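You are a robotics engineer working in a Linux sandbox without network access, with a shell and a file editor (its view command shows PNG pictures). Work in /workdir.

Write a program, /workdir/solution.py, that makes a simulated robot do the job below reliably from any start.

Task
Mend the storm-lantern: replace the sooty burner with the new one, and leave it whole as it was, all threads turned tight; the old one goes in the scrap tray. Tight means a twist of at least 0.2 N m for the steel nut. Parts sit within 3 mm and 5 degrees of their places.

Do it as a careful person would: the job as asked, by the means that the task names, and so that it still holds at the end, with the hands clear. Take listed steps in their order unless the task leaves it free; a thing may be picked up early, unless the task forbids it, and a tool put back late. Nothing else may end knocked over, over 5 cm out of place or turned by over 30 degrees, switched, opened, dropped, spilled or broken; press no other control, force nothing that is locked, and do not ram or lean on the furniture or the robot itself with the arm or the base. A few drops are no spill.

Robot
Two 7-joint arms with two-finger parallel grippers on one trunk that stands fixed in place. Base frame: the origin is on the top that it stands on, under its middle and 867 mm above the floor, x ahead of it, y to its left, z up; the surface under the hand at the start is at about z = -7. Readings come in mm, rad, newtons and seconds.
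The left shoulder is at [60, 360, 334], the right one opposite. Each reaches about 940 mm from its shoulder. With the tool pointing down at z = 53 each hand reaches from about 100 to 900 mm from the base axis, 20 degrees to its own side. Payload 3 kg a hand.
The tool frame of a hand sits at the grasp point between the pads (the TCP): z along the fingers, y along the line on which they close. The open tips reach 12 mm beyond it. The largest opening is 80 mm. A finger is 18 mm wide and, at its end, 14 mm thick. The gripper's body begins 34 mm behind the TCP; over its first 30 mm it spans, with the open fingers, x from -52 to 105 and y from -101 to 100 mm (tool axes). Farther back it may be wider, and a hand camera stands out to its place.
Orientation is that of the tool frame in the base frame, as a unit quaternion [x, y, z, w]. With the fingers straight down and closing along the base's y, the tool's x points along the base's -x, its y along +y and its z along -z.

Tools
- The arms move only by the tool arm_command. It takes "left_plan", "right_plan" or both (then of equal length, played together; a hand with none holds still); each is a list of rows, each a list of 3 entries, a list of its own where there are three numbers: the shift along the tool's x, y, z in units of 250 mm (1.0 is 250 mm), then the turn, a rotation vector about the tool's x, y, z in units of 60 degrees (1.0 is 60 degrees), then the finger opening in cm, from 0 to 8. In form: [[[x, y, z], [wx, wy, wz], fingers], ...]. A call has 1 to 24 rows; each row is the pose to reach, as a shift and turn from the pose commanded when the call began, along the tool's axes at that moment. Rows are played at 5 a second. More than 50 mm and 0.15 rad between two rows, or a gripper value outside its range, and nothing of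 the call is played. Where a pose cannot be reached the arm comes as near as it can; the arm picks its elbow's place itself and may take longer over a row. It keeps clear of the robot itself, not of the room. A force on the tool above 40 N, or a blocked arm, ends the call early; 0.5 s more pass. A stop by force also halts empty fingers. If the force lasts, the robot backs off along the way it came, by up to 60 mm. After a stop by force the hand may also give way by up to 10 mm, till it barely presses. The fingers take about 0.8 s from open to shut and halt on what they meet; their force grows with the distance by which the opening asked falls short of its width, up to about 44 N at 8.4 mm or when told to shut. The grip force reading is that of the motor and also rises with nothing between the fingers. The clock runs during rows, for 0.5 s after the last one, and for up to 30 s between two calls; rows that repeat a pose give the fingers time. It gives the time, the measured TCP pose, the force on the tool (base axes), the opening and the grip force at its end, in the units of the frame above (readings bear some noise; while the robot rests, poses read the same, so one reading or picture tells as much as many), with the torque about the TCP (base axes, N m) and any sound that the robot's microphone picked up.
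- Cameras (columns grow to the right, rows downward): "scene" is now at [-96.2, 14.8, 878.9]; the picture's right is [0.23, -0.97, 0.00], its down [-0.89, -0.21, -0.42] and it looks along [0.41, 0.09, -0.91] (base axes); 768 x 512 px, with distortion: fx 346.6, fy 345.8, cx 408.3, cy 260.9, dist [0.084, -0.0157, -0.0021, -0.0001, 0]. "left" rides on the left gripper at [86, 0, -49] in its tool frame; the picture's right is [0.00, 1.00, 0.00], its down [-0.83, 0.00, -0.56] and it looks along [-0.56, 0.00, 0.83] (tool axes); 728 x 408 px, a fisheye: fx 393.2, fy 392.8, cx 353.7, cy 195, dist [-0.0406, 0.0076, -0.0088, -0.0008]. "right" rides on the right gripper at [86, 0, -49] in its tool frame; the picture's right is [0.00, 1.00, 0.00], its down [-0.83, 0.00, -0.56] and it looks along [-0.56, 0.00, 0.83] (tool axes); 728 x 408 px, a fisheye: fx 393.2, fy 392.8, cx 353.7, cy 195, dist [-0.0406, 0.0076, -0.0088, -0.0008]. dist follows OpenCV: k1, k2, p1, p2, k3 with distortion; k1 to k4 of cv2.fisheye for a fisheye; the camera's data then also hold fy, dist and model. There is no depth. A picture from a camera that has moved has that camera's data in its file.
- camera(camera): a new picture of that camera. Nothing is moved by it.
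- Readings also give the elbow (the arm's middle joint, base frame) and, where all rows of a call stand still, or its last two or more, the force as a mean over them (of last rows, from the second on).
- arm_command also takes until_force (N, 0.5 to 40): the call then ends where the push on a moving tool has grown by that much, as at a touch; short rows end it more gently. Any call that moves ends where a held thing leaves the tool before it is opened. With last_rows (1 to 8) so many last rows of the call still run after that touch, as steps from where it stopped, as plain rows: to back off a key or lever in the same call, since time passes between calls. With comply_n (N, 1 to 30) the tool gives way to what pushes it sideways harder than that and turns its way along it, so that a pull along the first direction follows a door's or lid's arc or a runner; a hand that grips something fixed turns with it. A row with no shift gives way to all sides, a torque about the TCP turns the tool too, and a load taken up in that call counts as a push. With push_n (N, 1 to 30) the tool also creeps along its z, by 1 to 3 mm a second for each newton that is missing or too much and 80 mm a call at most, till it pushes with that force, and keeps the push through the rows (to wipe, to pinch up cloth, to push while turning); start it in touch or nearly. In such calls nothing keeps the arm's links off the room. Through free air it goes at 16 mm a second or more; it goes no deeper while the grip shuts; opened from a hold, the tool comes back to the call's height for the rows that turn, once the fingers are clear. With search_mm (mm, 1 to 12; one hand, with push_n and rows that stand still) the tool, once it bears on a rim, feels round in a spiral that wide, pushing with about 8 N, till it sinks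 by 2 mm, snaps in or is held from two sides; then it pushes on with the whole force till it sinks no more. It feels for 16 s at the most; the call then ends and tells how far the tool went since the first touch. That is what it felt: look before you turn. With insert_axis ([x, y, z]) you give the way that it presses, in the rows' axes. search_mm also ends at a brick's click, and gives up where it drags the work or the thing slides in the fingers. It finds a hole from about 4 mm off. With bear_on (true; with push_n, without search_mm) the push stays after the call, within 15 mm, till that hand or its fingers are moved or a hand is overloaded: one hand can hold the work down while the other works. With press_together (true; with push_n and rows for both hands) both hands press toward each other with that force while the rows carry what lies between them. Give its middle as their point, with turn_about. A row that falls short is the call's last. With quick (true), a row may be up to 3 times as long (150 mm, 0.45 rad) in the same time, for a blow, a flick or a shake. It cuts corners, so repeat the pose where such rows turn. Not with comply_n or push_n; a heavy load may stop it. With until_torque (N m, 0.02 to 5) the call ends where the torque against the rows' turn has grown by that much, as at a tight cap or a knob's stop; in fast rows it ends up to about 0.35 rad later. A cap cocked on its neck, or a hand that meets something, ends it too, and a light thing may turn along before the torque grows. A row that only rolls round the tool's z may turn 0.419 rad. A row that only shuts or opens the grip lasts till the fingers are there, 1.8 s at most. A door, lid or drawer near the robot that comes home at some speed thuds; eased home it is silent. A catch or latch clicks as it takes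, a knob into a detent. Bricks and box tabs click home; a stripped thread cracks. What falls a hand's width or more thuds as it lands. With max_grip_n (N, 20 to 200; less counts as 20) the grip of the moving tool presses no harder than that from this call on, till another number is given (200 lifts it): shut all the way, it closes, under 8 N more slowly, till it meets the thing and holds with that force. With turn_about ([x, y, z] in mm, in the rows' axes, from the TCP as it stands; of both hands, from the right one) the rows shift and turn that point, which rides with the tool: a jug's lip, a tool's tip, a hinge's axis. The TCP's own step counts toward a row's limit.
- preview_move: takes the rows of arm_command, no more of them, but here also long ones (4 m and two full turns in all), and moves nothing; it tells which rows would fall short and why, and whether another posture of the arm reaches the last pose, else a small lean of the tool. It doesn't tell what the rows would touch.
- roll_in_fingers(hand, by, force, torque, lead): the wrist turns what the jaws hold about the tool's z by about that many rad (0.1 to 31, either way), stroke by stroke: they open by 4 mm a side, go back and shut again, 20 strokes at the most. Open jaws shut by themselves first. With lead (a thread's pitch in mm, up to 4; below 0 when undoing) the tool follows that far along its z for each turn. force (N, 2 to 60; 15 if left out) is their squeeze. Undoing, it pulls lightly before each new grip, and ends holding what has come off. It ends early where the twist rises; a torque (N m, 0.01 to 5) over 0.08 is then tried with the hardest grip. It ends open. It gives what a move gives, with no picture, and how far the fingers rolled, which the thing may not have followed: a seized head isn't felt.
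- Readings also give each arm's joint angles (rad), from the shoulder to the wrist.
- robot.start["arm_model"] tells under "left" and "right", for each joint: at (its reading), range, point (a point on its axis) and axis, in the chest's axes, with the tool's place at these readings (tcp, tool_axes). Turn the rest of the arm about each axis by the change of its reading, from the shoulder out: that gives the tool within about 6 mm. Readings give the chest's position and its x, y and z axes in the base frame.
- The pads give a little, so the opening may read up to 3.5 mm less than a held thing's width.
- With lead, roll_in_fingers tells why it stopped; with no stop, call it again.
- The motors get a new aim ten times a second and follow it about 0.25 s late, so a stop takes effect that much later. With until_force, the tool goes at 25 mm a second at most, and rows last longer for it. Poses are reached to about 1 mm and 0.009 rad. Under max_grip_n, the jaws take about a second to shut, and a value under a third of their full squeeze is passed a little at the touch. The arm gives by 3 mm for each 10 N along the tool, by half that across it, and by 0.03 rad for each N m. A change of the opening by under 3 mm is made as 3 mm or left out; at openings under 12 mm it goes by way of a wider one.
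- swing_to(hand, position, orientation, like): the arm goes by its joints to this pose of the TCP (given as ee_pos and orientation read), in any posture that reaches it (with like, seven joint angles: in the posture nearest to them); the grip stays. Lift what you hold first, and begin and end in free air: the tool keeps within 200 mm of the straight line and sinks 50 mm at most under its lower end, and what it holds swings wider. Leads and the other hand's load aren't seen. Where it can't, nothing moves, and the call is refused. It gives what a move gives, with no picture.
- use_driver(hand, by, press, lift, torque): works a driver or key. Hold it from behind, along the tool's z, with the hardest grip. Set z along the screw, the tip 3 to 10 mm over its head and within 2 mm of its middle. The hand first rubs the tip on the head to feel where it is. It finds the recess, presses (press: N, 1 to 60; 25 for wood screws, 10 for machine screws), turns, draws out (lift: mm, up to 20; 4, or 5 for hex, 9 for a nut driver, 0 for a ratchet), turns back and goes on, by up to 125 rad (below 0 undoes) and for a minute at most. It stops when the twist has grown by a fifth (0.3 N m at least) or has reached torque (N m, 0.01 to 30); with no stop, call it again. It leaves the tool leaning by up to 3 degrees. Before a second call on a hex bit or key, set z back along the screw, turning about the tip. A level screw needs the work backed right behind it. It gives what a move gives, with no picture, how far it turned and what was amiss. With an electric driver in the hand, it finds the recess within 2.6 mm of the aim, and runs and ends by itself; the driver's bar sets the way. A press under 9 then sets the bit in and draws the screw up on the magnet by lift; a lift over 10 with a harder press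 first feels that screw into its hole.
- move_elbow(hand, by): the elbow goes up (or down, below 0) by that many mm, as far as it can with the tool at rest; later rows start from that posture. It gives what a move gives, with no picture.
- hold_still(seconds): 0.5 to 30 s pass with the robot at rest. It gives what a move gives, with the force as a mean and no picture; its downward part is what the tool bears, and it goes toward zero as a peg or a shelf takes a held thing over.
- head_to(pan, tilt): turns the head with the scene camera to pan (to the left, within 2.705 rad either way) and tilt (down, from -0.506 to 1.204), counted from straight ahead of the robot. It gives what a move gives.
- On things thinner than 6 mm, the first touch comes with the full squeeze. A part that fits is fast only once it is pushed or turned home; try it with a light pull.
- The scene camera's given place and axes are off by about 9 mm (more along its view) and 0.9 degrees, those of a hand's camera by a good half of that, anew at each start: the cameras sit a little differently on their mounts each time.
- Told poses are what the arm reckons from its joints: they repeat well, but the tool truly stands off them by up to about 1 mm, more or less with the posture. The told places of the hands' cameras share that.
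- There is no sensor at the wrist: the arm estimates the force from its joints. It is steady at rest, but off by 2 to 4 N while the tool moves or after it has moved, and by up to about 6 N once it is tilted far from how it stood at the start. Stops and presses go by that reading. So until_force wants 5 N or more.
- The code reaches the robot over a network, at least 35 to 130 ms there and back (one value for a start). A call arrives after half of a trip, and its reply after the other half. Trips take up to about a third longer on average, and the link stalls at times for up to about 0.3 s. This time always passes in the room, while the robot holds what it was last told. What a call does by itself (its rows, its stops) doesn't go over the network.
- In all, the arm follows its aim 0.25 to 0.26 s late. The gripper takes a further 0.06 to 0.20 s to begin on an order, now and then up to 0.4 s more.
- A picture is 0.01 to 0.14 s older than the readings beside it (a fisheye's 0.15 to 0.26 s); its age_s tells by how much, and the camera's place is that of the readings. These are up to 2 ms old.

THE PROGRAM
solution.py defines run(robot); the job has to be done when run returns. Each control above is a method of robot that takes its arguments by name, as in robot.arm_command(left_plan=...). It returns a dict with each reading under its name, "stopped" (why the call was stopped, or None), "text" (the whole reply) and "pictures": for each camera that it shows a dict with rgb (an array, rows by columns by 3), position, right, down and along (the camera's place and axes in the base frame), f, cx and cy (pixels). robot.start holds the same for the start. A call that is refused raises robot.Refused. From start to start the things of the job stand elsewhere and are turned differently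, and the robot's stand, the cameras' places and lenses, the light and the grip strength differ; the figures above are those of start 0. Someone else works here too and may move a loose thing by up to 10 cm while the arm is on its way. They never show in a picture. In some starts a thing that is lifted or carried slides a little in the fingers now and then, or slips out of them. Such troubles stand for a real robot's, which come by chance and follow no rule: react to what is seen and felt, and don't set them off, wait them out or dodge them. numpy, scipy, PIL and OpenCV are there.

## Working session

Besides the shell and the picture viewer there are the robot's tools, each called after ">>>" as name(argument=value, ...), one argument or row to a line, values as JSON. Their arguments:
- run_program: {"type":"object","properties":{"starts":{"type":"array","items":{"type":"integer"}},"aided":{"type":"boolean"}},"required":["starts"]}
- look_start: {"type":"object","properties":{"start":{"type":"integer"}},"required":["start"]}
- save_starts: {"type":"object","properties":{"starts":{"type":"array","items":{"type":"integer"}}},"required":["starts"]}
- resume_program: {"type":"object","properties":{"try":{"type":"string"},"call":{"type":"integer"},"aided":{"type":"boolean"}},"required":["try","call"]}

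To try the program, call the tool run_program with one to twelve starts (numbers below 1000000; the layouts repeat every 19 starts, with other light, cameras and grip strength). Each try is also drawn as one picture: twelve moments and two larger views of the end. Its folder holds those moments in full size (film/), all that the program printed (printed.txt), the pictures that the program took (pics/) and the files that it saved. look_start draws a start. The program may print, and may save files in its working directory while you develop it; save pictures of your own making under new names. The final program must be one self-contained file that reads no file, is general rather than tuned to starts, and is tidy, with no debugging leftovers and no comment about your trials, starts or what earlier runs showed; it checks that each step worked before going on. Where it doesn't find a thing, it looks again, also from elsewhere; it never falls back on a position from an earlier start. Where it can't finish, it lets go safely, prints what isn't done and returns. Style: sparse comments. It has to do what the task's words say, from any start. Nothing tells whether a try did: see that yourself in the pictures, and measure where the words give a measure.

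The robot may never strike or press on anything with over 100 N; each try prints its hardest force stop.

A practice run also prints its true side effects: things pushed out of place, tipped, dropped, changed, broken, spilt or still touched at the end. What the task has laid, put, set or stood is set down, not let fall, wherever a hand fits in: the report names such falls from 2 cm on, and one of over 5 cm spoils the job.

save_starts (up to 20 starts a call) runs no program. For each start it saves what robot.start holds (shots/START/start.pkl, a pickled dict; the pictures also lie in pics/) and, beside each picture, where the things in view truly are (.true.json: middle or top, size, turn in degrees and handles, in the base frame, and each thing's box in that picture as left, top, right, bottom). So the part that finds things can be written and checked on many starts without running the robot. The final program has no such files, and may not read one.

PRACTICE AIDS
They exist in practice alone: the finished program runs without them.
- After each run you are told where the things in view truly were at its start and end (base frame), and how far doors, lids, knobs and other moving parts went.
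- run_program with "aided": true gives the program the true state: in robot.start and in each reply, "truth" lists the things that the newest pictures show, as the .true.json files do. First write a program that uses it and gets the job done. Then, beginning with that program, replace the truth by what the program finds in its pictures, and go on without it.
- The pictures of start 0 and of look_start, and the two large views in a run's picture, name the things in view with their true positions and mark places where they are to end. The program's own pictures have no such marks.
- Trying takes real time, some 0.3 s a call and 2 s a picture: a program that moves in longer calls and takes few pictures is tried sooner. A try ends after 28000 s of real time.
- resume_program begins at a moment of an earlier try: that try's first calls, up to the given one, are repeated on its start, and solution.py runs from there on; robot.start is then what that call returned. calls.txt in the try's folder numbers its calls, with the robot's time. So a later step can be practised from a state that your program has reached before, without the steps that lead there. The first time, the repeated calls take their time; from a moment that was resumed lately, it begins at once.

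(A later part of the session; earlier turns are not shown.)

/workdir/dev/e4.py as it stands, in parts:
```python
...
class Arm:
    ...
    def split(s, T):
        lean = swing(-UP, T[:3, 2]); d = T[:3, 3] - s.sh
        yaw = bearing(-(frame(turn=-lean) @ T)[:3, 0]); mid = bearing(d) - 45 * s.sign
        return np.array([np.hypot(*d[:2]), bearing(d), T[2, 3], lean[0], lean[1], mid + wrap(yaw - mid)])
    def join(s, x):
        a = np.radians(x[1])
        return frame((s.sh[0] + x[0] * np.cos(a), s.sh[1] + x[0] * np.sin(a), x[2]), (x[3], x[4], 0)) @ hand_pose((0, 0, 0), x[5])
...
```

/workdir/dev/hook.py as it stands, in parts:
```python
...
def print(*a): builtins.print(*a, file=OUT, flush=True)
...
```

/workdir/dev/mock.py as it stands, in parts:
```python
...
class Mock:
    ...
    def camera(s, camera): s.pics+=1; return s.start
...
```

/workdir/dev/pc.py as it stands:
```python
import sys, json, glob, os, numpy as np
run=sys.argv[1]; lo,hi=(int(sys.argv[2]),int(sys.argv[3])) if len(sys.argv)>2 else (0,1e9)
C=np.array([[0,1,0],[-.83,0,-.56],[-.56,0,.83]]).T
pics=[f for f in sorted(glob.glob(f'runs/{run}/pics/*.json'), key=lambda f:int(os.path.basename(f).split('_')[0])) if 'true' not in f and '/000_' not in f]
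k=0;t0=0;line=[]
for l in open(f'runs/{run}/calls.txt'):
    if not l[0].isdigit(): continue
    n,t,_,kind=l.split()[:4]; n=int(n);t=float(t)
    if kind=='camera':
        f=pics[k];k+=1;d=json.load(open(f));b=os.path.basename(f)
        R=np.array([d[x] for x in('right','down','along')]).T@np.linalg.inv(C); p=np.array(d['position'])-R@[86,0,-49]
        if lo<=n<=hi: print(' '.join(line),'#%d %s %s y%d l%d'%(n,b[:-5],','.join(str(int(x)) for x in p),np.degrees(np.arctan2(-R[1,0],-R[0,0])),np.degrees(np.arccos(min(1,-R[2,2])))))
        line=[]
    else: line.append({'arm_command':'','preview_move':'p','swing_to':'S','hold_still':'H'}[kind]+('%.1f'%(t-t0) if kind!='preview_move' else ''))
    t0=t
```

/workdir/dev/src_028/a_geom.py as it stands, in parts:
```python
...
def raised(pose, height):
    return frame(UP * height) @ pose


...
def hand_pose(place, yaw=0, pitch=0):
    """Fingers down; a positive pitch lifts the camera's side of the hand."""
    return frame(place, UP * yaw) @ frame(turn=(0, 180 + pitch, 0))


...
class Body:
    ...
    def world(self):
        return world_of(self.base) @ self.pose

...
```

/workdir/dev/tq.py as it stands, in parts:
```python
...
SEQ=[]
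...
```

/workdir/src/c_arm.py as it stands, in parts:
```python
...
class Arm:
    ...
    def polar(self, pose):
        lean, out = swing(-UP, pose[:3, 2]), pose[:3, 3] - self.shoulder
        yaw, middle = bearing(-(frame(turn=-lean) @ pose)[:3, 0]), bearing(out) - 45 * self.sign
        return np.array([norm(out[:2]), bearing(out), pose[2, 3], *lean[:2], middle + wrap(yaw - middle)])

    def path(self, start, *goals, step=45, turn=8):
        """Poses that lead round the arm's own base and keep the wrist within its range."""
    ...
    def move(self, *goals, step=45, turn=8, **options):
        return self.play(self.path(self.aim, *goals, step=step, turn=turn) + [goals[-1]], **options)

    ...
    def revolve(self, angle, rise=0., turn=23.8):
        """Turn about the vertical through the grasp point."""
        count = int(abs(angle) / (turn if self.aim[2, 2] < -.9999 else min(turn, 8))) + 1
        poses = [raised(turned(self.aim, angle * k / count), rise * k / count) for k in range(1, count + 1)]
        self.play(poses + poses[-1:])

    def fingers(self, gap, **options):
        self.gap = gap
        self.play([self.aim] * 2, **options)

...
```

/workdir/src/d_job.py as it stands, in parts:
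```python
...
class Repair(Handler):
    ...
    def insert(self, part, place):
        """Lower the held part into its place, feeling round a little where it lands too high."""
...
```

```bash
cd /workdir && cat build.sh; ls dev/*.py | tr '\n' ' '; cat > dev/exp_t.py <<'E'


def run(robot):
    arm = Arm.__new__(Arm)
    arm.robot, arm.side, arm.sign = robot, 'right', -1
    arm.shoulder = np.array([60., -360, 334])
    arm.load, arm.refused, arm.target, arm.gap = None, [], None, 12
    last = {}
    base = Arm.read

    def read(self, reply):
        last.update(reply)
        base(self, reply)
    Arm.read = read
    arm.read(robot.start)
    arm.aim = hand_pose(arm.world[:3, 3], arm.polar(arm.world)[5])

    def show(tag):
        f, t = last['right_wrist_force'], last['right_ft_torque']
        r = robot.camera(camera='right')
        items = [(o['name'][-4:], np.round(o['middle'], 2).tolist(), o.get('turned', o.get('turn'))) if 'middle' in o else o
                 for o in r['truth'] if 'steel nut' in str(o.get('name')) or 'tank' in str(o.get('name'))]
        print(tag, np.round(arm.world[:3, 3], 1), 'y%.1f' % arm.polar(arm.world)[5], 'F', f, 'T', t[2], 'w', arm.opening, items)
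    r = robot.camera(camera='right')
    print(r['truth'][0] if isinstance(r['truth'], list) else r['truth'])
    for grip in range(3):
        show('grip')
        for k in range(9):
            try:
                arm.revolve(-8, turn=4)
            except Setback as e:
                print(e)
            show(k)
        arm.fingers(31)
        arm.move(raised(arm.aim, 40), step=10)
        arm.revolve(72)
        arm.move(raised(arm.aim, -36), step=10)
        arm.fingers(12, max_grip_n=200)
        arm.move(raised(arm.aim, -4))
E
sed -n 1,60p dev/hook.py | grep -n -i -A6 "truth" | head -50
```

```text
#!/bin/sh
cd /workdir; cat src/a_geom.py src/b_vision.py src/c_arm.py src/d_job.py "$@" > solution.py; python -m py_compile solution.py
dev/col.py dev/col2.py dev/dbg.py dev/dims.py dev/e1.py dev/e2.py dev/e3.py dev/e4.py dev/e5.py dev/e6.py dev/e7.py dev/e8.py dev/ed.py dev/fault.py dev/fitdims.py dev/hook.py dev/jolt.py dev/last.py dev/lib0.py dev/lib1.py dev/mock.py dev/pc.py dev/plan1.py dev/plan2.py dev/pp.py dev/rebench.py dev/reopen.py dev/reopen2.py dev/rp.py dev/scatter.py dev/sh.py dev/smoke.py dev/solution_028.py dev/solution_030.py dev/solution_039.py dev/t1.py dev/t10.py dev/t11.py dev/t12.py dev/t13.py dev/t2.py dev/t20.py dev/t21.py dev/t22.py dev/t23.py dev/t24.py dev/t25.py dev/t26.py dev/t27.py dev/t28.py dev/t29.py dev/t3.py dev/t30.py dev/t31.py dev/t32.py dev/t33.py dev/t34.py dev/t35.py dev/t4.py dev/t40.py dev/t41.py dev/t5.py dev/t6.py dev/t7.py dev/t8.py dev/t9.py dev/tq.py dev/trayv.py dev/vis0.py 6:LOG, STATE = [], dict(truth=[], clock=0, t0=time.time())
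7-NAMES = {'lantern': ('red lantern tank', 92.7), 'hood': ('red lantern hood', 21.5), 'nut': ('steel nut', 7.5), 'chimney': ('glass chimney', 55), 'sooty burner': ('sooty burner', 23), 'new burner': ('new burner', 23), 'scrap tray': ('scrap tray', 11), 'burner stand': ('x', 7)}
8-def err(t):
9-    n, h = NAMES[t.name]
10-    if t.pose is None: return t.name + ' None'
11-    c = carry(t.world, UP * h)
12:    ts = sorted([x for x in STATE['truth'] if x['name'] == n and 'centre' in x], key=lambda x: norm(c - x['centre']))
13-    if not ts: return '%s at %s y%.1f t%.0f' % (t.name, c, bearing(t.world[:3, 0]), t.tilt)
14-    x = ts[0]
15-    return '%s %s err %s' % (t.name, np.array(x['centre'], int), c - x['centre']) + ('' if t.round else ' yaw %d e%.1f' % (x['yaw'], wrap(bearing(t.world[:3, 0]) - x['yaw'], 180))) + (' tilt %.0f/%d' % (t.tilt, x.get('tilt', 0)) if t.tilt > .6 or x.get('tilt') else '')
16-import builtins
17-OUT = open('log.txt', 'w')
18-def print(*a): builtins.print(*a, file=OUT, flush=True)
--
27:            if rep.get('truth'): STATE['truth'] = rep['truth']
28-            STATE['clock'] = rep.get('clock', STATE['clock']); STATE['n'] = s.n
29-            if name == 'arm_command':
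30-                side = 'left' if 'left_plan' in k else 'right'
31-                LOG.append(dict(kind='call', n=s.n, side=side, args=k, rep={a: b for a, b in rep.items() if a != 'pictures'}))
32-                extra = [l for l in rep['text'].split('\n') if not l.startswith(('clock', 'left_', 'right_', 'chest', 'head ', 'left joints', 'right joints', 'hardest press', 'stops so far'))]
33-                if extra or rep['stopped']: say('   #%d' % s.n, side, np.array(rep[side + '_ee_pos']), 'f', rep[side + '_wrist_force'], [e[:110] for e in extra])
--
56:    LOG.append(dict(kind='pic', n=STATE['n'], side=arm.side, lens={k: x for k, x in v.lens.items() if k != 'rgb'}, tool=v.tool, camera=arm.camera.pose, opening=arm.opening, truth=STATE['truth'], before=state()))
57-def on_watch(j, out, arm, t, *a, **k):
58-    v = [STATE['view']]; [l for l in LOG if l['kind'] == 'pic'][-1]['after'] = state()
59-    ts = list(dict.fromkeys([x for x in (t.base, t, arm.load) if isinstance(x, Thing)]))
60-    say('  watch #%d' % STATE['n'], arm.side[0], ' | '.join('%s s%.2f' % (err(x), match(v, x, [x] + j.others(x))) + (' rel %s' % carry(x.pose, UP * x.height) if x.base else '') for x in ts))
```

```bash
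cd /workdir && python - <<'E'
s=open('dev/exp_t.py').read()
a=s.index("        items = ["); b=s.index("        print(tag")
s=s[:a]+"""        nuts = sorted([o for o in r['truth'] if o['name'] == 'steel nut'], key=lambda o: norm(arm.world[:3, 3] - o['centre']))[:1]
        items = [o['yaw'] for o in nuts + [o for o in r['truth'] if o['name'] in ('red lantern tank', 'red lantern hood')]]
"""+s[b:]
s=s.replace("""    r = robot.camera(camera='right')
    print(r['truth'][0] if isinstance(r['truth'], list) else r['truth'])
""","").replace("for grip in range(3)","for grip in range(2)")
open('dev/exp_t.py','w').write(s)
E
./build.sh dev/exp_t.py && tail -32 solution.py
```

```text
    arm.shoulder = np.array([60., -360, 334])
    arm.load, arm.refused, arm.target, arm.gap = None, [], None, 12
    last = {}
    base = Arm.read

    def read(self, reply):
        last.update(reply)
        base(self, reply)
    Arm.read = read
    arm.read(robot.start)
    arm.aim = hand_pose(arm.world[:3, 3], arm.polar(arm.world)[5])

    def show(tag):
        f, t = last['right_wrist_force'], last['right_ft_torque']
        r = robot.camera(camera='right')
        nuts = sorted([o for o in r['truth'] if o['name'] == 'steel nut'], key=lambda o: norm(arm.world[:3, 3] - o['centre']))[:1]
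        items = [o['yaw'] for o in nuts + [o for o in r['truth'] if o['name'] in ('red lantern tank', 'red lantern hood')]]
        print(tag, np.round(arm.world[:3, 3], 1), 'y%.1f' % arm.polar(arm.world)[5], 'F', f, 'T', t[2], 'w', arm.opening, items)
    for grip in range(2):
        show('grip')
        for k in range(9):
            try:
                arm.revolve(-8, turn=4)
            except Setback as e:
                print(e)
            show(k)
        arm.fingers(31)
        arm.move(raised(arm.aim, 40), step=10)
        arm.revolve(72)
        arm.move(raised(arm.aim, -36), step=10)
        arm.fingers(12, max_grip_n=200)
        arm.move(raised(arm.aim, -4))
```

>>> resume_program(
  try="039_start117",
  call=834,
  aided=true,
)

```text
start 117: the program ran to its end; ended at 1465 s after 50 calls; force stops 1, the hardest at 40 N; side effects: pl nut0 is still touched; picture: runs/040_start117/film.png
truly, at the start (base frame, mm): red lantern tank middle [273.0, 106.0, 96.0], turned -105.0 degrees; new burner middle [243.0, 342.0, 26.0], turned -178.0 degrees; glass chimney middle [273.0, 106.0, 107.0], turned -105.0 degrees; red lantern hood middle [273.0, 106.0, 176.0], turned -105.0 degrees; steel nut middle [287.0, 159.0, 176.0], turned -105.0 degrees; steel nut middle [259.0, 53.0, 176.0], turned -105.0 degrees; sooty burner middle [273.0, 106.0, 65.0], turned -105.0 degrees; scrap top [289.0, -154.0, 7.0], turned -94.0 degrees; soda maker head middle [710.0, -203.0, 320.0], turned to 80.0 degrees (shut 0.0, open 80.0); gas button middle [765.0, -205.0, 329.0], slid to -0.0 (shut 0.0, open 5.0); nut cracker lever middle [674.0, 129.0, 201.0], turned to -75.0 degrees (shut -75.0, open 4.0); pressing cup middle [703.0, 398.0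, 196.0], slid to 82.0 (shut 0.0, open 82.0); soda bottle middle [551.0, -75.0, 94.0], turned -93.0 degrees; soda maker middle [702.0, -202.0, 159.0], turned -93.0 degrees; orange half middle [516.0, 429.0, 25.0], turned -93.0 degrees; tumbler middle [637.0, 271.0, 37.0], turned -93.0 degrees
truly, at the end (base frame, mm): red lantern tank middle [274.0, 108.0, 96.0], turned -108.0 degrees; new burner middle [274.0, 108.0, 65.0], turned 78.0 degrees; glass chimney middle [275.0, 109.0, 107.0], turned -39.0 degrees; red lantern hood middle [274.0, 109.0, 176.0], turned -109.0 degrees; steel nut middle [291.0, 160.0, 176.0], turned -38.0 degrees; steel nut middle [257.0, 56.0, 176.0], turned -29.0 degrees; sooty burner middle [290.0, -154.0, 30.0], turned -58.0 degrees; scrap top [290.0, -153.0, 7.0], turned -94.0 degrees; lantern work board middle [271.0, 94.0, -1.0], turned -94.0 degrees; burner stand middle [319.0, 291.0, 11.0], turned -94.0 degrees; pecan middle [572.0, 49.0, 5.0], turned -13.0 degrees; scrap tray middle [290.0, -153.0, 14.0], turned -94.0 degrees; soda bottle middle [551.0, -75.0, 94.0], turned -93.0 degrees; pecan middle [569.0, -6.0, 5.0], turned -13.0 degrees; nut cracker middle [620.0, 132.0, 32.0], turned -93.0 degrees; nut cracker lever middle [674.0, 129.0, 201.0], turned to -75.0 degrees (shut -75.0, open 4.0)
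truly, parts that move: soda maker head turns from 0 (shut) to 80 (open) degrees: 80 at the start, 80 to 80 on the way, 80 at the end; gas button slides from 0 (shut) to 5 (open) mm: -0 at the start, -0 to -0 on the way, -0 at the end; nut cracker lever turns from -75 (shut) to 4 (open) degrees: -75 at the start, -75 to -75 on the way, -75 at the end; pressing cup slides from 0 (shut) to 82 (open) mm: 82 at the start, 82 to 82 on the way, 82 at the end; filter tap turns from 0 (shut) to 90 (open) degrees: 0 at the start, 0 to 0 on the way, 0 at the end
grip [290.  160.  184.2] y119.5 F [1.0, -2.4, 7.1] T -0.14 w 26.1 [27.0, -107.0, -108.0]
0 [290.1 160.  184.2] y111.4 F [-2.1, -1.8, 6.9] T -0.32 w 26.1 [19.0, -107.0, -108.0]
1 [290.3 160.2 184.2] y103.3 F [-1.2, -3.5, 8.1] T -0.27 w 26.1 [11.0, -107.0, -108.0]
2 [290.4 160.2 184.1] y95.6 F [-1.7, -1.1, 7.9] T -0.23 w 26.1 [3.0, -107.0, -108.0]
3 [290.5 160.2 184.1] y87.6 F [-0.8, -1.1, 7.0] T -0.19 w 26.1 [-5.0, -107.0, -108.0]
4 [290.5 160.2 184.1] y79.4 F [2.6, -0.8, 6.8] T -0.03 w 26.1 [-13.0, -107.0, -108.0]
5 [290.5 160.1 184.2] y71.7 F [0.8, -0.2, 7.1] T 0.18 w 26.1 [-20.0, -107.0, -108.0]
6 [290.7 160.3 183.9] y63.8 F [0.7, -3.0, 7.5] T -0.01 w 26.0 [-22.0, -107.0, -108.0]
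7 [290.7 160.  184. ] y55.5 F [1.6, -3.1, 6.8] T -0.18 w 25.5 [-22.0, -107.0, -108.0]
8 [290.9 160.1 183.9] y48.2 F [1.1, -1.0, 8.2] T -0.03 w 25.5 [-26.0, -108.0, -108.0]
grip [290.4 159.8 184.4] y119.4 F [-1.4, -3.5, 8.4] T -0.37 w 26.0 [-26.0, -107.0, -108.0]
0 [290.5 160.2 183.9] y111.5 F [-0.1, -1.8, 8.3] T -0.18 w 25.5 [-26.0, -108.0, -108.0]
1 [290.6 160.3 183.9] y103.9 F [-1.5, -3.3, 9.4] T 0.3 w 25.5 [-29.0, -108.0, -108.0]
2 [290.6 160.1 183.9] y96.5 F [-0.3, -0.9, 7.9] T 0.28 w 25.6 [-35.0, -108.0, -108.0]
3 [290.6 160.1 183.9] y87.7 F [2.7, -1.9, 7.7] T 0.28 w 26.0 [-36.0, -108.0, -108.0]
4 [290.7 160.3 183.9] y79.6 F [1.4, -0.6, 8.7] T -0.06 w 26.0 [-36.0, -108.0, -109.0]
5 [290.6 160.  183.9] y71.4 F [0.9, -1.4, 7.6] T -0.05 w 25.5 [-36.0, -108.0, -109.0]
6 [290.7 160.2 183.9] y64.2 F [3.3, 0.2, 7.1] T 0.21 w 25.6 [-37.0, -108.0, -109.0]
7 [290.8 160.1 183.9] y55.9 F [1.6, -2.8, 7.7] T -0.09 w 26.0 [-38.0, -108.0, -109.0]
8 [290.6 160.  183.9] y47.8 F [2.5, -3.1, 9.3] T 0.17 w 26.0 [-38.0, -108.0, -109.0]
```

>>> resume_program(
  try="039_start117",
  call=792,
  aided=true,
)

```text
start 117: the program ran to its end; ended at 1416 s after 50 calls; force stops 0; side effects: pl nut1 is still touched; picture: runs/041_start117/film.png
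truly, at the start (base frame, mm): red lantern tank middle [273.0, 106.0, 96.0], turned -105.0 degrees; new burner middle [243.0, 342.0, 26.0], turned -178.0 degrees; glass chimney middle [273.0, 106.0, 107.0], turned -105.0 degrees; red lantern hood middle [273.0, 106.0, 176.0], turned -105.0 degrees; steel nut middle [287.0, 159.0, 176.0], turned -105.0 degrees; steel nut middle [259.0, 53.0, 176.0], turned -105.0 degrees; sooty burner middle [273.0, 106.0, 65.0], turned -105.0 degrees; scrap top [289.0, -154.0, 7.0], turned -94.0 degrees; soda maker head middle [710.0, -203.0, 320.0], turned to 80.0 degrees (shut 0.0, open 80.0); gas button middle [765.0, -205.0, 329.0], slid to -0.0 (shut 0.0, open 5.0); nut cracker lever middle [674.0, 129.0, 201.0], turned to -75.0 degrees (shut -75.0, open 4.0); pressing cup middle [703.0, 398.0, 196.0], slid to 82.0 (shut 0.0, open 82.0); soda bottle middle [551.0, -75.0, 94.0], turned -93.0 degrees; soda maker middle [702.0, -202.0, 159.0], turned -93.0 degrees; orange half middle [516.0, 429.0, 25.0], turned -93.0 degrees; tumbler middle [637.0, 271.0, 37.0], turned -93.0 degrees
truly, at the end (base frame, mm): red lantern tank middle [275.0, 107.0, 96.0], turned -108.0 degrees; new burner middle [275.0, 107.0, 65.0], turned 78.0 degrees; glass chimney middle [275.0, 108.0, 107.0], turned -39.0 degrees; red lantern hood middle [275.0, 107.0, 176.0], turned -108.0 degrees; steel nut middle [292.0, 160.0, 176.0], turned 35.0 degrees; steel nut middle [258.0, 55.0, 176.0], turned -31.0 degrees; sooty burner middle [290.0, -154.0, 30.0], turned -58.0 degrees; scrap top [290.0, -153.0, 7.0], turned -94.0 degrees; lantern work board middle [271.0, 94.0, -1.0], turned -94.0 degrees; scrap tray middle [290.0, -153.0, 14.0], turned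 -94.0 degrees; burner stand middle [319.0, 291.0, 11.0], turned -94.0 degrees; soda bottle middle [551.0, -75.0, 94.0], turned -93.0 degrees; pecan middle [572.0, 49.0, 5.0], turned -13.0 degrees; pecan middle [569.0, -6.0, 5.0], turned -13.0 degrees; pecan middle [617.0, 47.0, 5.0], turned -13.0 degrees; pecan middle [614.0, -8.0, 5.0], turned -13.0 degrees
truly, parts that move: soda maker head turns from 0 (shut) to 80 (open) degrees: 80 at the start, 80 to 80 on the way, 80 at the end; gas button slides from 0 (shut) to 5 (open) mm: -0 at the start, -0 to -0 on the way, -0 at the end; nut cracker lever turns from -75 (shut) to 4 (open) degrees: -75 at the start, -75 to -75 on the way, -75 at the end; pressing cup slides from 0 (shut) to 82 (open) mm: 82 at the start, 82 to 82 on the way, 82 at the end; filter tap turns from 0 (shut) to 90 (open) degrees: 0 at the start, 0 to 0 on the way, 0 at the end
grip [258.   54.8 183.7] y93.7 F [-2.9, -0.5, 9.0] T -0.12 w 26.1 [4.0, -107.0, -107.0]
0 [258.2  54.8 183.7] y85.7 F [-3.3, -1.4, 9.5] T 0.01 w 26.1 [-3.0, -107.0, -107.0]
1 [258.3  54.9 183.7] y78.0 F [-2.6, -3.3, 9.5] T 0.1 w 26.1 [-11.0, -107.0, -107.0]
2 [258.3  54.9 183.7] y69.9 F [0.8, -2.8, 8.4] T -0.25 w 25.9 [-14.0, -107.0, -107.0]
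3 [258.3  55.  183.8] y61.8 F [0.9, -3.5, 9.0] T 0.07 w 25.5 [-14.0, -107.0, -107.0]
4 [258.4  55.  183.7] y54.3 F [0.2, -0.5, 8.2] T 0.24 w 25.5 [-19.0, -107.0, -107.0]
5 [258.4  55.  183.7] y46.2 F [0.2, -0.1, 7.4] T 0.16 w 25.6 [-26.0, -107.0, -107.0]
6 [259.1  55.3 183.9] y38.2 F [0.7, -0.4, 7.1] T 0.23 w 26.0 [-27.0, -107.0, -108.0]
7 [258.9  55.  184. ] y29.9 F [0.1, -1.2, 8.8] T 0.01 w 26.1 [-28.0, -107.0, -108.0]
8 [259.2  55.  183.9] y21.6 F [1.2, 0.8, 8.3] T -0.25 w 25.6 [-28.0, -107.0, -108.0]
grip [257.9  54.7 184.3] y93.3 F [-1.2, -3.6, 10.0] T 0.05 w 26.1 [-28.0, -107.0, -108.0]
0 [257.9  55.  183.9] y85.8 F [-2.1, -0.8, 8.6] T -0.04 w 25.9 [-28.0, -107.0, -108.0]
1 [258.   55.1 184. ] y78.0 F [-0.7, -3.3, 9.3] T 0.11 w 25.5 [-28.0, -107.0, -108.0]
2 [258.   55.2 183.9] y70.3 F [-1.2, -1.5, 8.0] T 0.27 w 25.7 [-28.0, -107.0, -108.0]
3 [258.   55.1 183.9] y61.8 F [0.8, -0.1, 8.9] T 0.08 w 26.1 [-29.0, -107.0, -108.0]
4 [258.2  55.2 183.7] y53.9 F [-0.7, -2.1, 8.5] T -0.2 w 25.9 [-29.0, -107.0, -108.0]
5 [258.2  55.1 183.8] y46.2 F [2.6, -0.2, 8.7] T -0.07 w 25.5 [-29.0, -107.0, -108.0]
6 [258.4  55.4 183.7] y38.5 F [2.4, -0.9, 8.5] T 0.16 w 25.7 [-30.0, -108.0, -108.0]
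7 [258.5  55.3 183.7] y29.9 F [2.8, 0.3, 7.4] T 0.01 w 26.1 [-30.0, -108.0, -108.0]
8 [258.4  55.1 183.7] y21.7 F [2.1, -0.7, 7.6] T -0.21 w 25.7 [-31.0, -108.0, -108.0]
```

```bash
cd /workdir && cp dev/solution_039.py solution.py && cat > dev/steps.py <<'E'
import sys,glob,subprocess,re
for r in sorted(glob.glob(f'runs/{sys.argv[1]}_start*')):
    out=subprocess.run(['python','dev/pc.py',r[5:]],capture_output=True,text=True).stdout.split('\n')
    res=[];n=0;prev=None
    for l in out[-110:]:
        m=re.search(r'#(\d+) \d+_(\w+) (-?\d+),(-?\d+),(-?\d+) y(-?\d+) l(\d+)',l)
        if not m: continue
        c,side,x,y,z,yaw,lean=m.groups()
        if prev and int(c)-int(prev[0])==2 and 4<(int(prev[5])-int(yaw))%360<12 and abs(int(z)-int(prev[4]))<4: n+=1
        else:
            if n: res.append(f'{prev[1][0]}{prev[3]}/l{prev[6]}:{n}@{prev[0]}')
            n=0
        prev=m.groups()
    print(r[-3:],' '.join(res))
E
python dev/steps.py 039; ls runs | tail -24 | tr '\n' ' '; cat dev/tq.py; for r in runs/03[4-8]*; do echo $r; ls $r | tr '\n' ' '; done
```

```text
108 l-58/l2:9@714 l51/l2:7@745
109 l-138/l2:7@749 l-29/l2:9@783
110 r99/l2:10@829 r206/l2:9@863 r206/l2:3@883
111 r322/l2:9@1042 l431/l29:7@1077 l431/l29:6@1103 l432/l29:7@1129 l433/l29:7@1155 l436/l29:2@1173
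112 l-41/l2:10@729 l59/l2:7@760
113 r53/l2:10@708 r163/l2:10@744
114 r91/l2:10@791 r198/l2:8@823
115 l-82/l2:9@677 l-83/l2:2@699 l23/l2:10@735 l22/l2:3@755
116 l-207/l2:9@667 l-122/l2:10@708
117 r55/l2:3@792 r54/l2:7@819 r160/l2:9@852 r159/l2:9@883 r160/l2:1@899
118 r132/l2:11@749 r240/l2:9@786
119 r-19/l2:9@728 r83/l3:9@762
035_start98 035_start99 036_start102 036_start103 036_start92 036_start97 037_start102 037_start92 037_start97 038_start92 039_start108 039_start109 039_start110 039_start111 039_start112 039_start113 039_start114 039_start115 039_start116 039_start117 039_start118 039_start119 040_start117 041_start117 import re, glob, numpy as np
def wrap(a): return (a+180)%360-180
SEQ=[]
for f in sorted(glob.glob('runs/0[123]*/log.txt')):
    if f<'runs/019': continue
    cur=[];gf=0;g=0
    for l in open(f):
        if ' grip #' in l: gf=float(re.search(r'gf ([\d.]+)',l).group(1)); g+=1
        m=re.search(r'turn -8 w ([\d.]+) tz ([-\d.]+) (\[.*\])',l)
        if m:
            t=eval(m.group(3))
            if len(t)==3: cur.append((float(m.group(1)),float(m.group(2)),wrap(t[1][1]-t[0][1]),wrap(t[2][1]-t[0][1]),t[0][1],gf,g))
        if 'DONE' in l:
            if 'tighten' in l and len(cur)>4:
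                a=np.array(cur); d=-wrap(np.diff(a[:,2:4],axis=0)); k=d.sum(0).argmax()
                SEQ.append((f[5:-8],a,np.r_[8,d[:,k]]))
            cur=[]
if __name__=='__main__':
    print(len(SEQ))
    rows=[];prof={}
    for name,a,d in SEQ:
        st=np.flatnonzero(d<5)
        if not len(st): print('no stall',name,a[-6:,1],wrap(a[-1,4]-a[0,4])); continue
        s=st[0]; rows.append((len(d)-s, d[s+1:].sum(), a[s,1], a[s,5], a[s:,1].mean(), a[max(s-1,0),0]))
        for j in range(s+1): prof.setdefault(s-j,[]).append(a[j,1])
    r=np.array(rows); np.set_printoptions(precision=2,suppress=True,linewidth=200)
    print('steps from stall, extra deg, tz at stall, gf, mean tz after, w'); print(np.percentile(r,[0,5,25,50,75,95,100],axis=0))
    for k in sorted(prof)[:16]: print(k,len(prof[k]),'%.2f %.2f'%(np.mean(prof[k]),np.std(prof[k])),end=' | ')
runs/034_start103
calls.txt film film.png pics printed.txt solution.py runs/035_start100
calls.txt film film.png log.pkl log.txt pics printed.txt solution.py runs/035_start102
calls.txt film film.png log.pkl log.txt pics printed.txt solution.py runs/035_start103
calls.txt film film.png log.pkl log.txt pics printed.txt solution.py runs/035_start104
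calls.txt film film.png log.pkl log.txt pics printed.txt solution.py runs/035_start96
calls.txt film film.png log.pkl log.txt pics printed.txt solution.py runs/035_start97
calls.txt film film.png log.pkl log.txt pics printed.txt solution.py runs/035_start98
calls.txt film film.png log.pkl log.txt pics printed.txt solution.py runs/035_start99
calls.txt film film.png log.pkl log.txt pics printed.txt solution.py runs/036_start102
film film.png log.pkl log.txt pics printed.txt solution.py runs/036_start103
film film.png log.pkl log.txt pics printed.txt solution.py runs/036_start92
film film.png log.pkl log.txt pics printed.txt solution.py runs/036_start97
film film.png log.pkl log.txt pics printed.txt solution.py runs/037_start102
calls.txt film film.png log.pkl log.txt pics printed.txt solution.py runs/037_start92
calls.txt film film.png log.pkl log.txt pics printed.txt solution.py runs/037_start97
calls.txt film film.png log.pkl log.txt pics printed.txt solution.py runs/038_start92
calls.txt film film.png log.pkl log.txt pics printed.txt solution.py 
```

```bash
cd /workdir && grep -n -B6 -m1 "turn -8" runs/037_start92/log.txt | cut -c1-200; python - <<'E'
import re,glob,numpy as np
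def wrap(a): return (a+180)%360-180
for f in ['runs/037_start92/log.txt']:
    row=[]
    for l in open(f):
        m=re.search(r'turn -8 w ([\d.]+) tz ([-\d.]+) (\[.*\])',l)
        if m:
            t=eval(m.group(3)); row.append('%s/%s/%s'%(m.group(1),m.group(2),','.join(str(int(x[1])) for x in t)))
        elif (' grip #' in l or 'DONE' in l) and row: print(' '.join(row)); row=[]
E
cut -c1-250 runs/038_start92/printed.txt | head -30
```

```text
26- 149.2  located #95  scrap tray [302 125  19] err [-0.1 -1.2  2. ] yaw -96 e-0.1 s0.69
27- 149.2   find #95 4 s0.53 burner stand at [348.7 566.9  16.1] y-0.0 t0
28- 149.2 DONE #95 get_bearings [] real 156
29- 149.2 DONE #95 allot [] real 169
30- 163.6   watch #99 r lantern [293 372 101] err [-0.8 -0.3 -0.9] yaw -96 e-0.1 s0.60 | nut [287 317 181] err [-0.8  0.5 -1. ] s0.71 rel [-54.5   0.2 180.6]
31- 170.4   grip #104 r [286.2 317.7 188.3] off [-0.   0.2  0.3] yaw 144 lean 0 w 26.3 gf 45.0 f [0.9 0.4 0.4] elb 533 nut [287 317 181] err [-0.8  0.5 -1. ]
32: 172.7   turn -8 w 26.3 tz 0.31 [(101, -96), (181, -96), (181, -103)]
26.3/0.31/-96,-96,-103 25.9/0.03/-96,-96,-104 25.5/0.46/-96,-96,-104 25.5/0.36/-96,-96,-110 25.5/0.5/-96,-96,-116 25.9/0.23/-97,-97,-116
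25.5/0.26/-97,-105,-117 25.5/0.14/-97,-113,-117 25.5/0.31/-99,-120,-118 25.5/0.4/-99,-128,-118 25.5/0.43/-99,-136,-119 25.5/0.48/-99,-144,-119 25.5/0.4/-99,-152,-119
25.9/0.36/-99,-158,-119 26.3/0.44/-99,-159,-119 25.9/0.37/-100,-161,-119 25.5/0.33/-100,-163,-119 25.5/0.37/-100,-170,-120 25.5/0.43/-100,-178,-120 25.5/0.41/-100,175,-120 25.5/0.49/-100,167,-120
25.9/0.01/-100,-133,-73 25.9/0.08/-100,-133,-81 25.9/0.22/-100,-133,-89 25.9/0.23/-100,-133,-97 25.9/0.33/-100,-133,-102 25.5/0.3/-100,-133,-103 25.5/0.35/-100,-134,-109 25.5/0.56/-100,-134,-115 25.5/0.38/-100,-134,-120 26.3/0.33/-100,-134,-120
25.5/0.51/-100,-140,-121 25.5/0.25/-101,-146,-121 25.5/0.28/-101,-152,-121 25.5/0.41/-101,-160,-121 25.5/0.33/-101,-167,-121 25.5/0.36/-101,-174,-122 25.9/0.56/-101,-175,-122
25.5/0.22/-101,-123,-73 25.5/0.05/-101,-123,-81 25.5/0.19/-101,-123,-88 25.5/0.17/-101,-123,-96 25.5/0.24/-101,-123,-103 25.5/0.41/-101,-123,-109 25.5/0.43/-101,-123,-115 25.5/0.37/-101,-124,-121 25.9/0.43/-102,-124,-122
25.9/0.34/-102,-132,-122 25.9/0.53/-102,-139,-122 26.3/0.45/-103,-139,-123
```

```bash
cd /workdir && python dev/tq.py; echo; cat > dev/tq2.py <<'E'
import sys; sys.path.insert(0,'dev')
from tq import *
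fp=0;res=[]
for name,a,d in SEQ:
    st=np.flatnonzero(d<5)
    if not len(st): continue
    s=st[0]; free=a[:max(s-2,0)]
    rise=0
    for g in np.unique(free[:,6]):
        w=free[free[:,6]==g,0]; rise=max(rise,np.maximum(np.diff(w),0).sum())
    best=0
    for g in np.unique(a[s:,6]):
        w=a[a[:,6]==g,0]; best=max(best,np.maximum(np.diff(w),0).sum())
    res.append((len(free),free[:,1].std() if len(free)>2 else np.nan,rise,best))
r=np.array(res); np.set_printoptions(precision=2,suppress=True,linewidth=200)
print(len(r),'n free, sd free, rise while free, rise at stall'); print(np.nanpercentile(r,[0,5,25,50,75,95,100],axis=0))
print(np.sort(r[:,2])[-12:], np.sort(r[:,3])[:12])
E
python dev/tq2.py
```

```text
136
no stall 029_start92 [0.05 0.42 0.6  0.36 0.41 0.44] -2.0
steps from stall, extra deg, tz at stall, gf, mean tz after, w
[[ 1.   -1.   -0.17 35.9   0.09 25.4 ]
 [ 1.    0.   -0.01 37.07  0.14 25.5 ]
 [ 5.    2.    0.14 41.3   0.23 25.6 ]
 [ 7.    8.    0.27 44.8   0.29 25.8 ]
 [11.   16.    0.38 46.05  0.35 26.  ]
 [25.   23.3   0.51 49.73  0.44 26.3 ]
 [38.   67.    0.67 50.7   0.56 26.4 ]]
0 135 0.26 0.16 | 1 135 0.33 0.17 | 2 131 0.25 0.15 | 3 130 0.16 0.15 | 4 130 0.11 0.13 | 5 126 0.07 0.12 | 6 109 0.07 0.12 | 7 88 0.05 0.11 | 8 64 0.07 0.11 | 9 34 0.06 0.16 | 10 22 0.02 0.13 | 11 21 0.00 0.13 | 12 20 0.07 0.11 | 13 20 0.04 0.10 | 14 20 0.06 0.10 | 15 18 0.03 0.11 | 
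135 n free, sd free, rise while free, rise at stall
[[ 0.    0.    0.    0.  ]
 [ 2.    0.03  0.    0.4 ]
 [ 4.    0.05  0.    0.6 ]
 [ 5.    0.08  0.    0.8 ]
 [ 6.5   0.1   0.    1.2 ]
 [15.    0.13  0.    1.93]
 [84.    0.15  0.4   2.4 ]]
[0.  0.  0.  0.  0.  0.  0.  0.  0.  0.  0.  0.4] [0.  0.3 0.3 0.4 0.4 0.4 0.4 0.4 0.4 0.4 0.4 0.4]
```

```bash
cd /workdir && cat > solution.py <<'E'
def run(robot):
    print(robot.start['stopped'])
    print('\n'.join(l for l in robot.start['text'].split('\n') if not l.startswith(('left', 'chest', 'head'))))
    r = robot.camera(camera='right')
    for o in r['truth']:
        if any(k in o['name'] for k in ('steel nut', 'red lantern', 'new burner', 'chimney')):
            print({k: o[k] for k in ('name', 'centre', 'yaw', 'tilt') if k in o})
E
cat dev/jolt.py | head -50; python - <<'E'
import cv2,numpy as np
ims=[cv2.imread(f'/workdir/runs/039_start117/pics/{n}_right.png')[:,100:620] for n in (846,848,853)]
cv2.imwrite('/workdir/dev/j.png',np.hstack(ims))
E
```

```text
def exp_steps(self):
    yield 'a', self.draw_back
    yield 'b', self.get_bearings
    def loosen(nut):
        arm, angle = self.grip_nut(nut, 1, 200)
        self.turn_nut(arm, nut, min(angle, 120))
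        self.leave_nut(arm, nut)
        return True
    def cycle(nut, squeeze, press, k):
        arm, angle = self.grip_nut(nut, -1, squeeze, short=True)
        arm.fingers(32)
        arm.revolve(-angle / 2 + 24 - 7 * (k % 4))
        for _ in range(3):
            arm.grip(nut, squeeze)
            if arm.opening < 25.75 or _ == 2: break
            arm.fingers(32); arm.revolve(8)
        if press: arm.move(raised(arm.aim, -press))
        def burner():
            arm.snap(); T = {x['name']: x for x in STATE['truth']}
            return [(T[n]['centre'], T[n]['yaw']) for n in ('sooty burner', 'red lantern tank') if n in T]
        jumps = []
        try:
            for _ in range(10):
                before = arm.world
                arm.play([turned(arm.aim, -4 * min(j, 24 - j)) for j in range(1, 25)])
                jumps.append(apart(before, arm.world)[0])
        finally:
            say('CYC', squeeze, press, arm.opening, len(jumps), '%.1f' % max(jumps[1:] + [0]), burner())
        arm.fingers(31); arm.move(backed(arm.aim, 36), step=10); arm.gap = 36
        return True
    for nut in self.nuts:
        yield 'c', partial(loosen, nut)
        for k in range(9):
            yield 'd', partial(cycle, nut, *((200, 4), (200, 0), (30, 4))[k % 3], k)
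        yield 'e', partial(self.tighten, nut)
Repair.steps = exp_steps
```

>>> resume_program(
  try="039_start117",
  call=793,
  aided=true,
)

```text
start 117: the program ran to its end; ended at 1373 s after 1 calls; force stops 1, the hardest at 40 N; side effects: pl nut1 is still touched; picture: runs/042_start117/film.png
truly, at the start (base frame, mm): red lantern tank middle [273.0, 106.0, 96.0], turned -105.0 degrees; new burner middle [243.0, 342.0, 26.0], turned -178.0 degrees; glass chimney middle [273.0, 106.0, 107.0], turned -105.0 degrees; red lantern hood middle [273.0, 106.0, 176.0], turned -105.0 degrees; steel nut middle [287.0, 159.0, 176.0], turned -105.0 degrees; steel nut middle [259.0, 53.0, 176.0], turned -105.0 degrees; sooty burner middle [273.0, 106.0, 65.0], turned -105.0 degrees; scrap top [289.0, -154.0, 7.0], turned -94.0 degrees; soda maker head middle [710.0, -203.0, 320.0], turned to 80.0 degrees (shut 0.0, open 80.0); gas button middle [765.0, -205.0, 329.0], slid to -0.0 (shut 0.0, open 5.0); nut cracker lever middle [674.0, 129.0, 201.0], turned to -75.0 degrees (shut -75.0, open 4.0); pressing cup middle [703.0, 398.0, 196.0], slid to 82.0 (shut 0.0, open 82.0); soda bottle middle [551.0, -75.0, 94.0], turned -93.0 degrees; soda maker middle [702.0, -202.0, 159.0], turned -93.0 degrees; orange half middle [516.0, 429.0, 25.0], turned -93.0 degrees; tumbler middle [637.0, 271.0, 37.0], turned -93.0 degrees
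truly, at the end (base frame, mm): red lantern tank middle [274.0, 107.0, 96.0], turned -107.0 degrees; new burner middle [274.0, 106.0, 65.0], turned 79.0 degrees; glass chimney middle [275.0, 108.0, 107.0], turned -38.0 degrees; red lantern hood middle [275.0, 108.0, 176.0], turned -107.0 degrees; steel nut middle [290.0, 159.0, 176.0], turned 36.0 degrees; steel nut middle [258.0, 54.0, 176.0], turned 3.0 degrees; sooty burner middle [290.0, -154.0, 30.0], turned -58.0 degrees; scrap top [290.0, -153.0, 7.0], turned -94.0 degrees; lantern work board middle [271.0, 94.0, -1.0], turned -94.0 degrees; scrap tray middle [290.0, -153.0, 14.0], turned -94.0 degrees; burner stand middle [318.0, 291.0, 11.0], turned -94.0 degrees; soda bottle middle [551.0, -75.0, 94.0], turned -93.0 degrees; pecan middle [572.0, 49.0, 5.0], turned -13.0 degrees; pecan middle [569.0, -6.0, 5.0], turned -13.0 degrees; pecan middle [617.0, 47.0, 5.0], turned -13.0 degrees; pecan middle [614.0, -8.0, 5.0], turned -13.0 degrees
truly, parts that move: soda maker head turns from 0 (shut) to 80 (open) degrees: 80 at the start, 80 to 80 on the way, 80 at the end; gas button slides from 0 (shut) to 5 (open) mm: -0 at the start, -0 to -0 on the way, -0 at the end; nut cracker lever turns from -75 (shut) to 4 (open) degrees: -75 at the start, -75 to -75 on the way, -75 at the end; pressing cup slides from 0 (shut) to 82 (open) mm: 82 at the start, 82 to 82 on the way, 82 at the end
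stopped in row 3 (right hand): the force on the tool passed its limit at 40 N (the readings are from after the stop); the commanded pose is now the measured one
clock: 1372.6
right_ee_pos: [257.7, 54.4, 183.6]
right_orientation: [0.716, -0.698, -0.002, 0.001]
right_wrist_force: [-1.9, -3.9, 1.7]
right_ft_torque: [-0.05, -0.3, -0.19]
right_grip_width: 26.1
right_finger_force: 42.3
right_joint angles: [0.993, -0.017, 0.131, 2.524, 0.012, 0.635, -0.48]
right_elbow: [93.0, -290.0, 651.0]
right joints allow a turn about the tool's z of: [2.443, -3.142]
stops so far: 1, the hardest at 40 N
stopped in row 3 (right hand): the force on the tool passed its limit at 40 N (the readings are from after the stop); the commanded pose is now the measured one
{'name': 'red lantern tank', 'centre': [274.0, 107.0, 96.0], 'yaw': -107.0, 'tilt': 0}
{'name': 'new burner', 'centre': [274.0, 106.0, 65.0], 'yaw': 79.0, 'tilt': 0}
{'name': 'glass chimney', 'centre': [275.0, 108.0, 107.0], 'yaw': -38.0, 'tilt': 0}
{'name': 'red lantern hood', 'centre': [275.0, 108.0, 176.0], 'yaw': -107.0, 'tilt': 0}
{'name': 'steel nut', 'centre': [290.0, 159.0, 176.0], 'yaw': 36.0, 'tilt': 0}
{'name': 'steel nut', 'centre': [258.0, 54.0, 176.0], 'yaw': 3.0, 'tilt': 0}
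```

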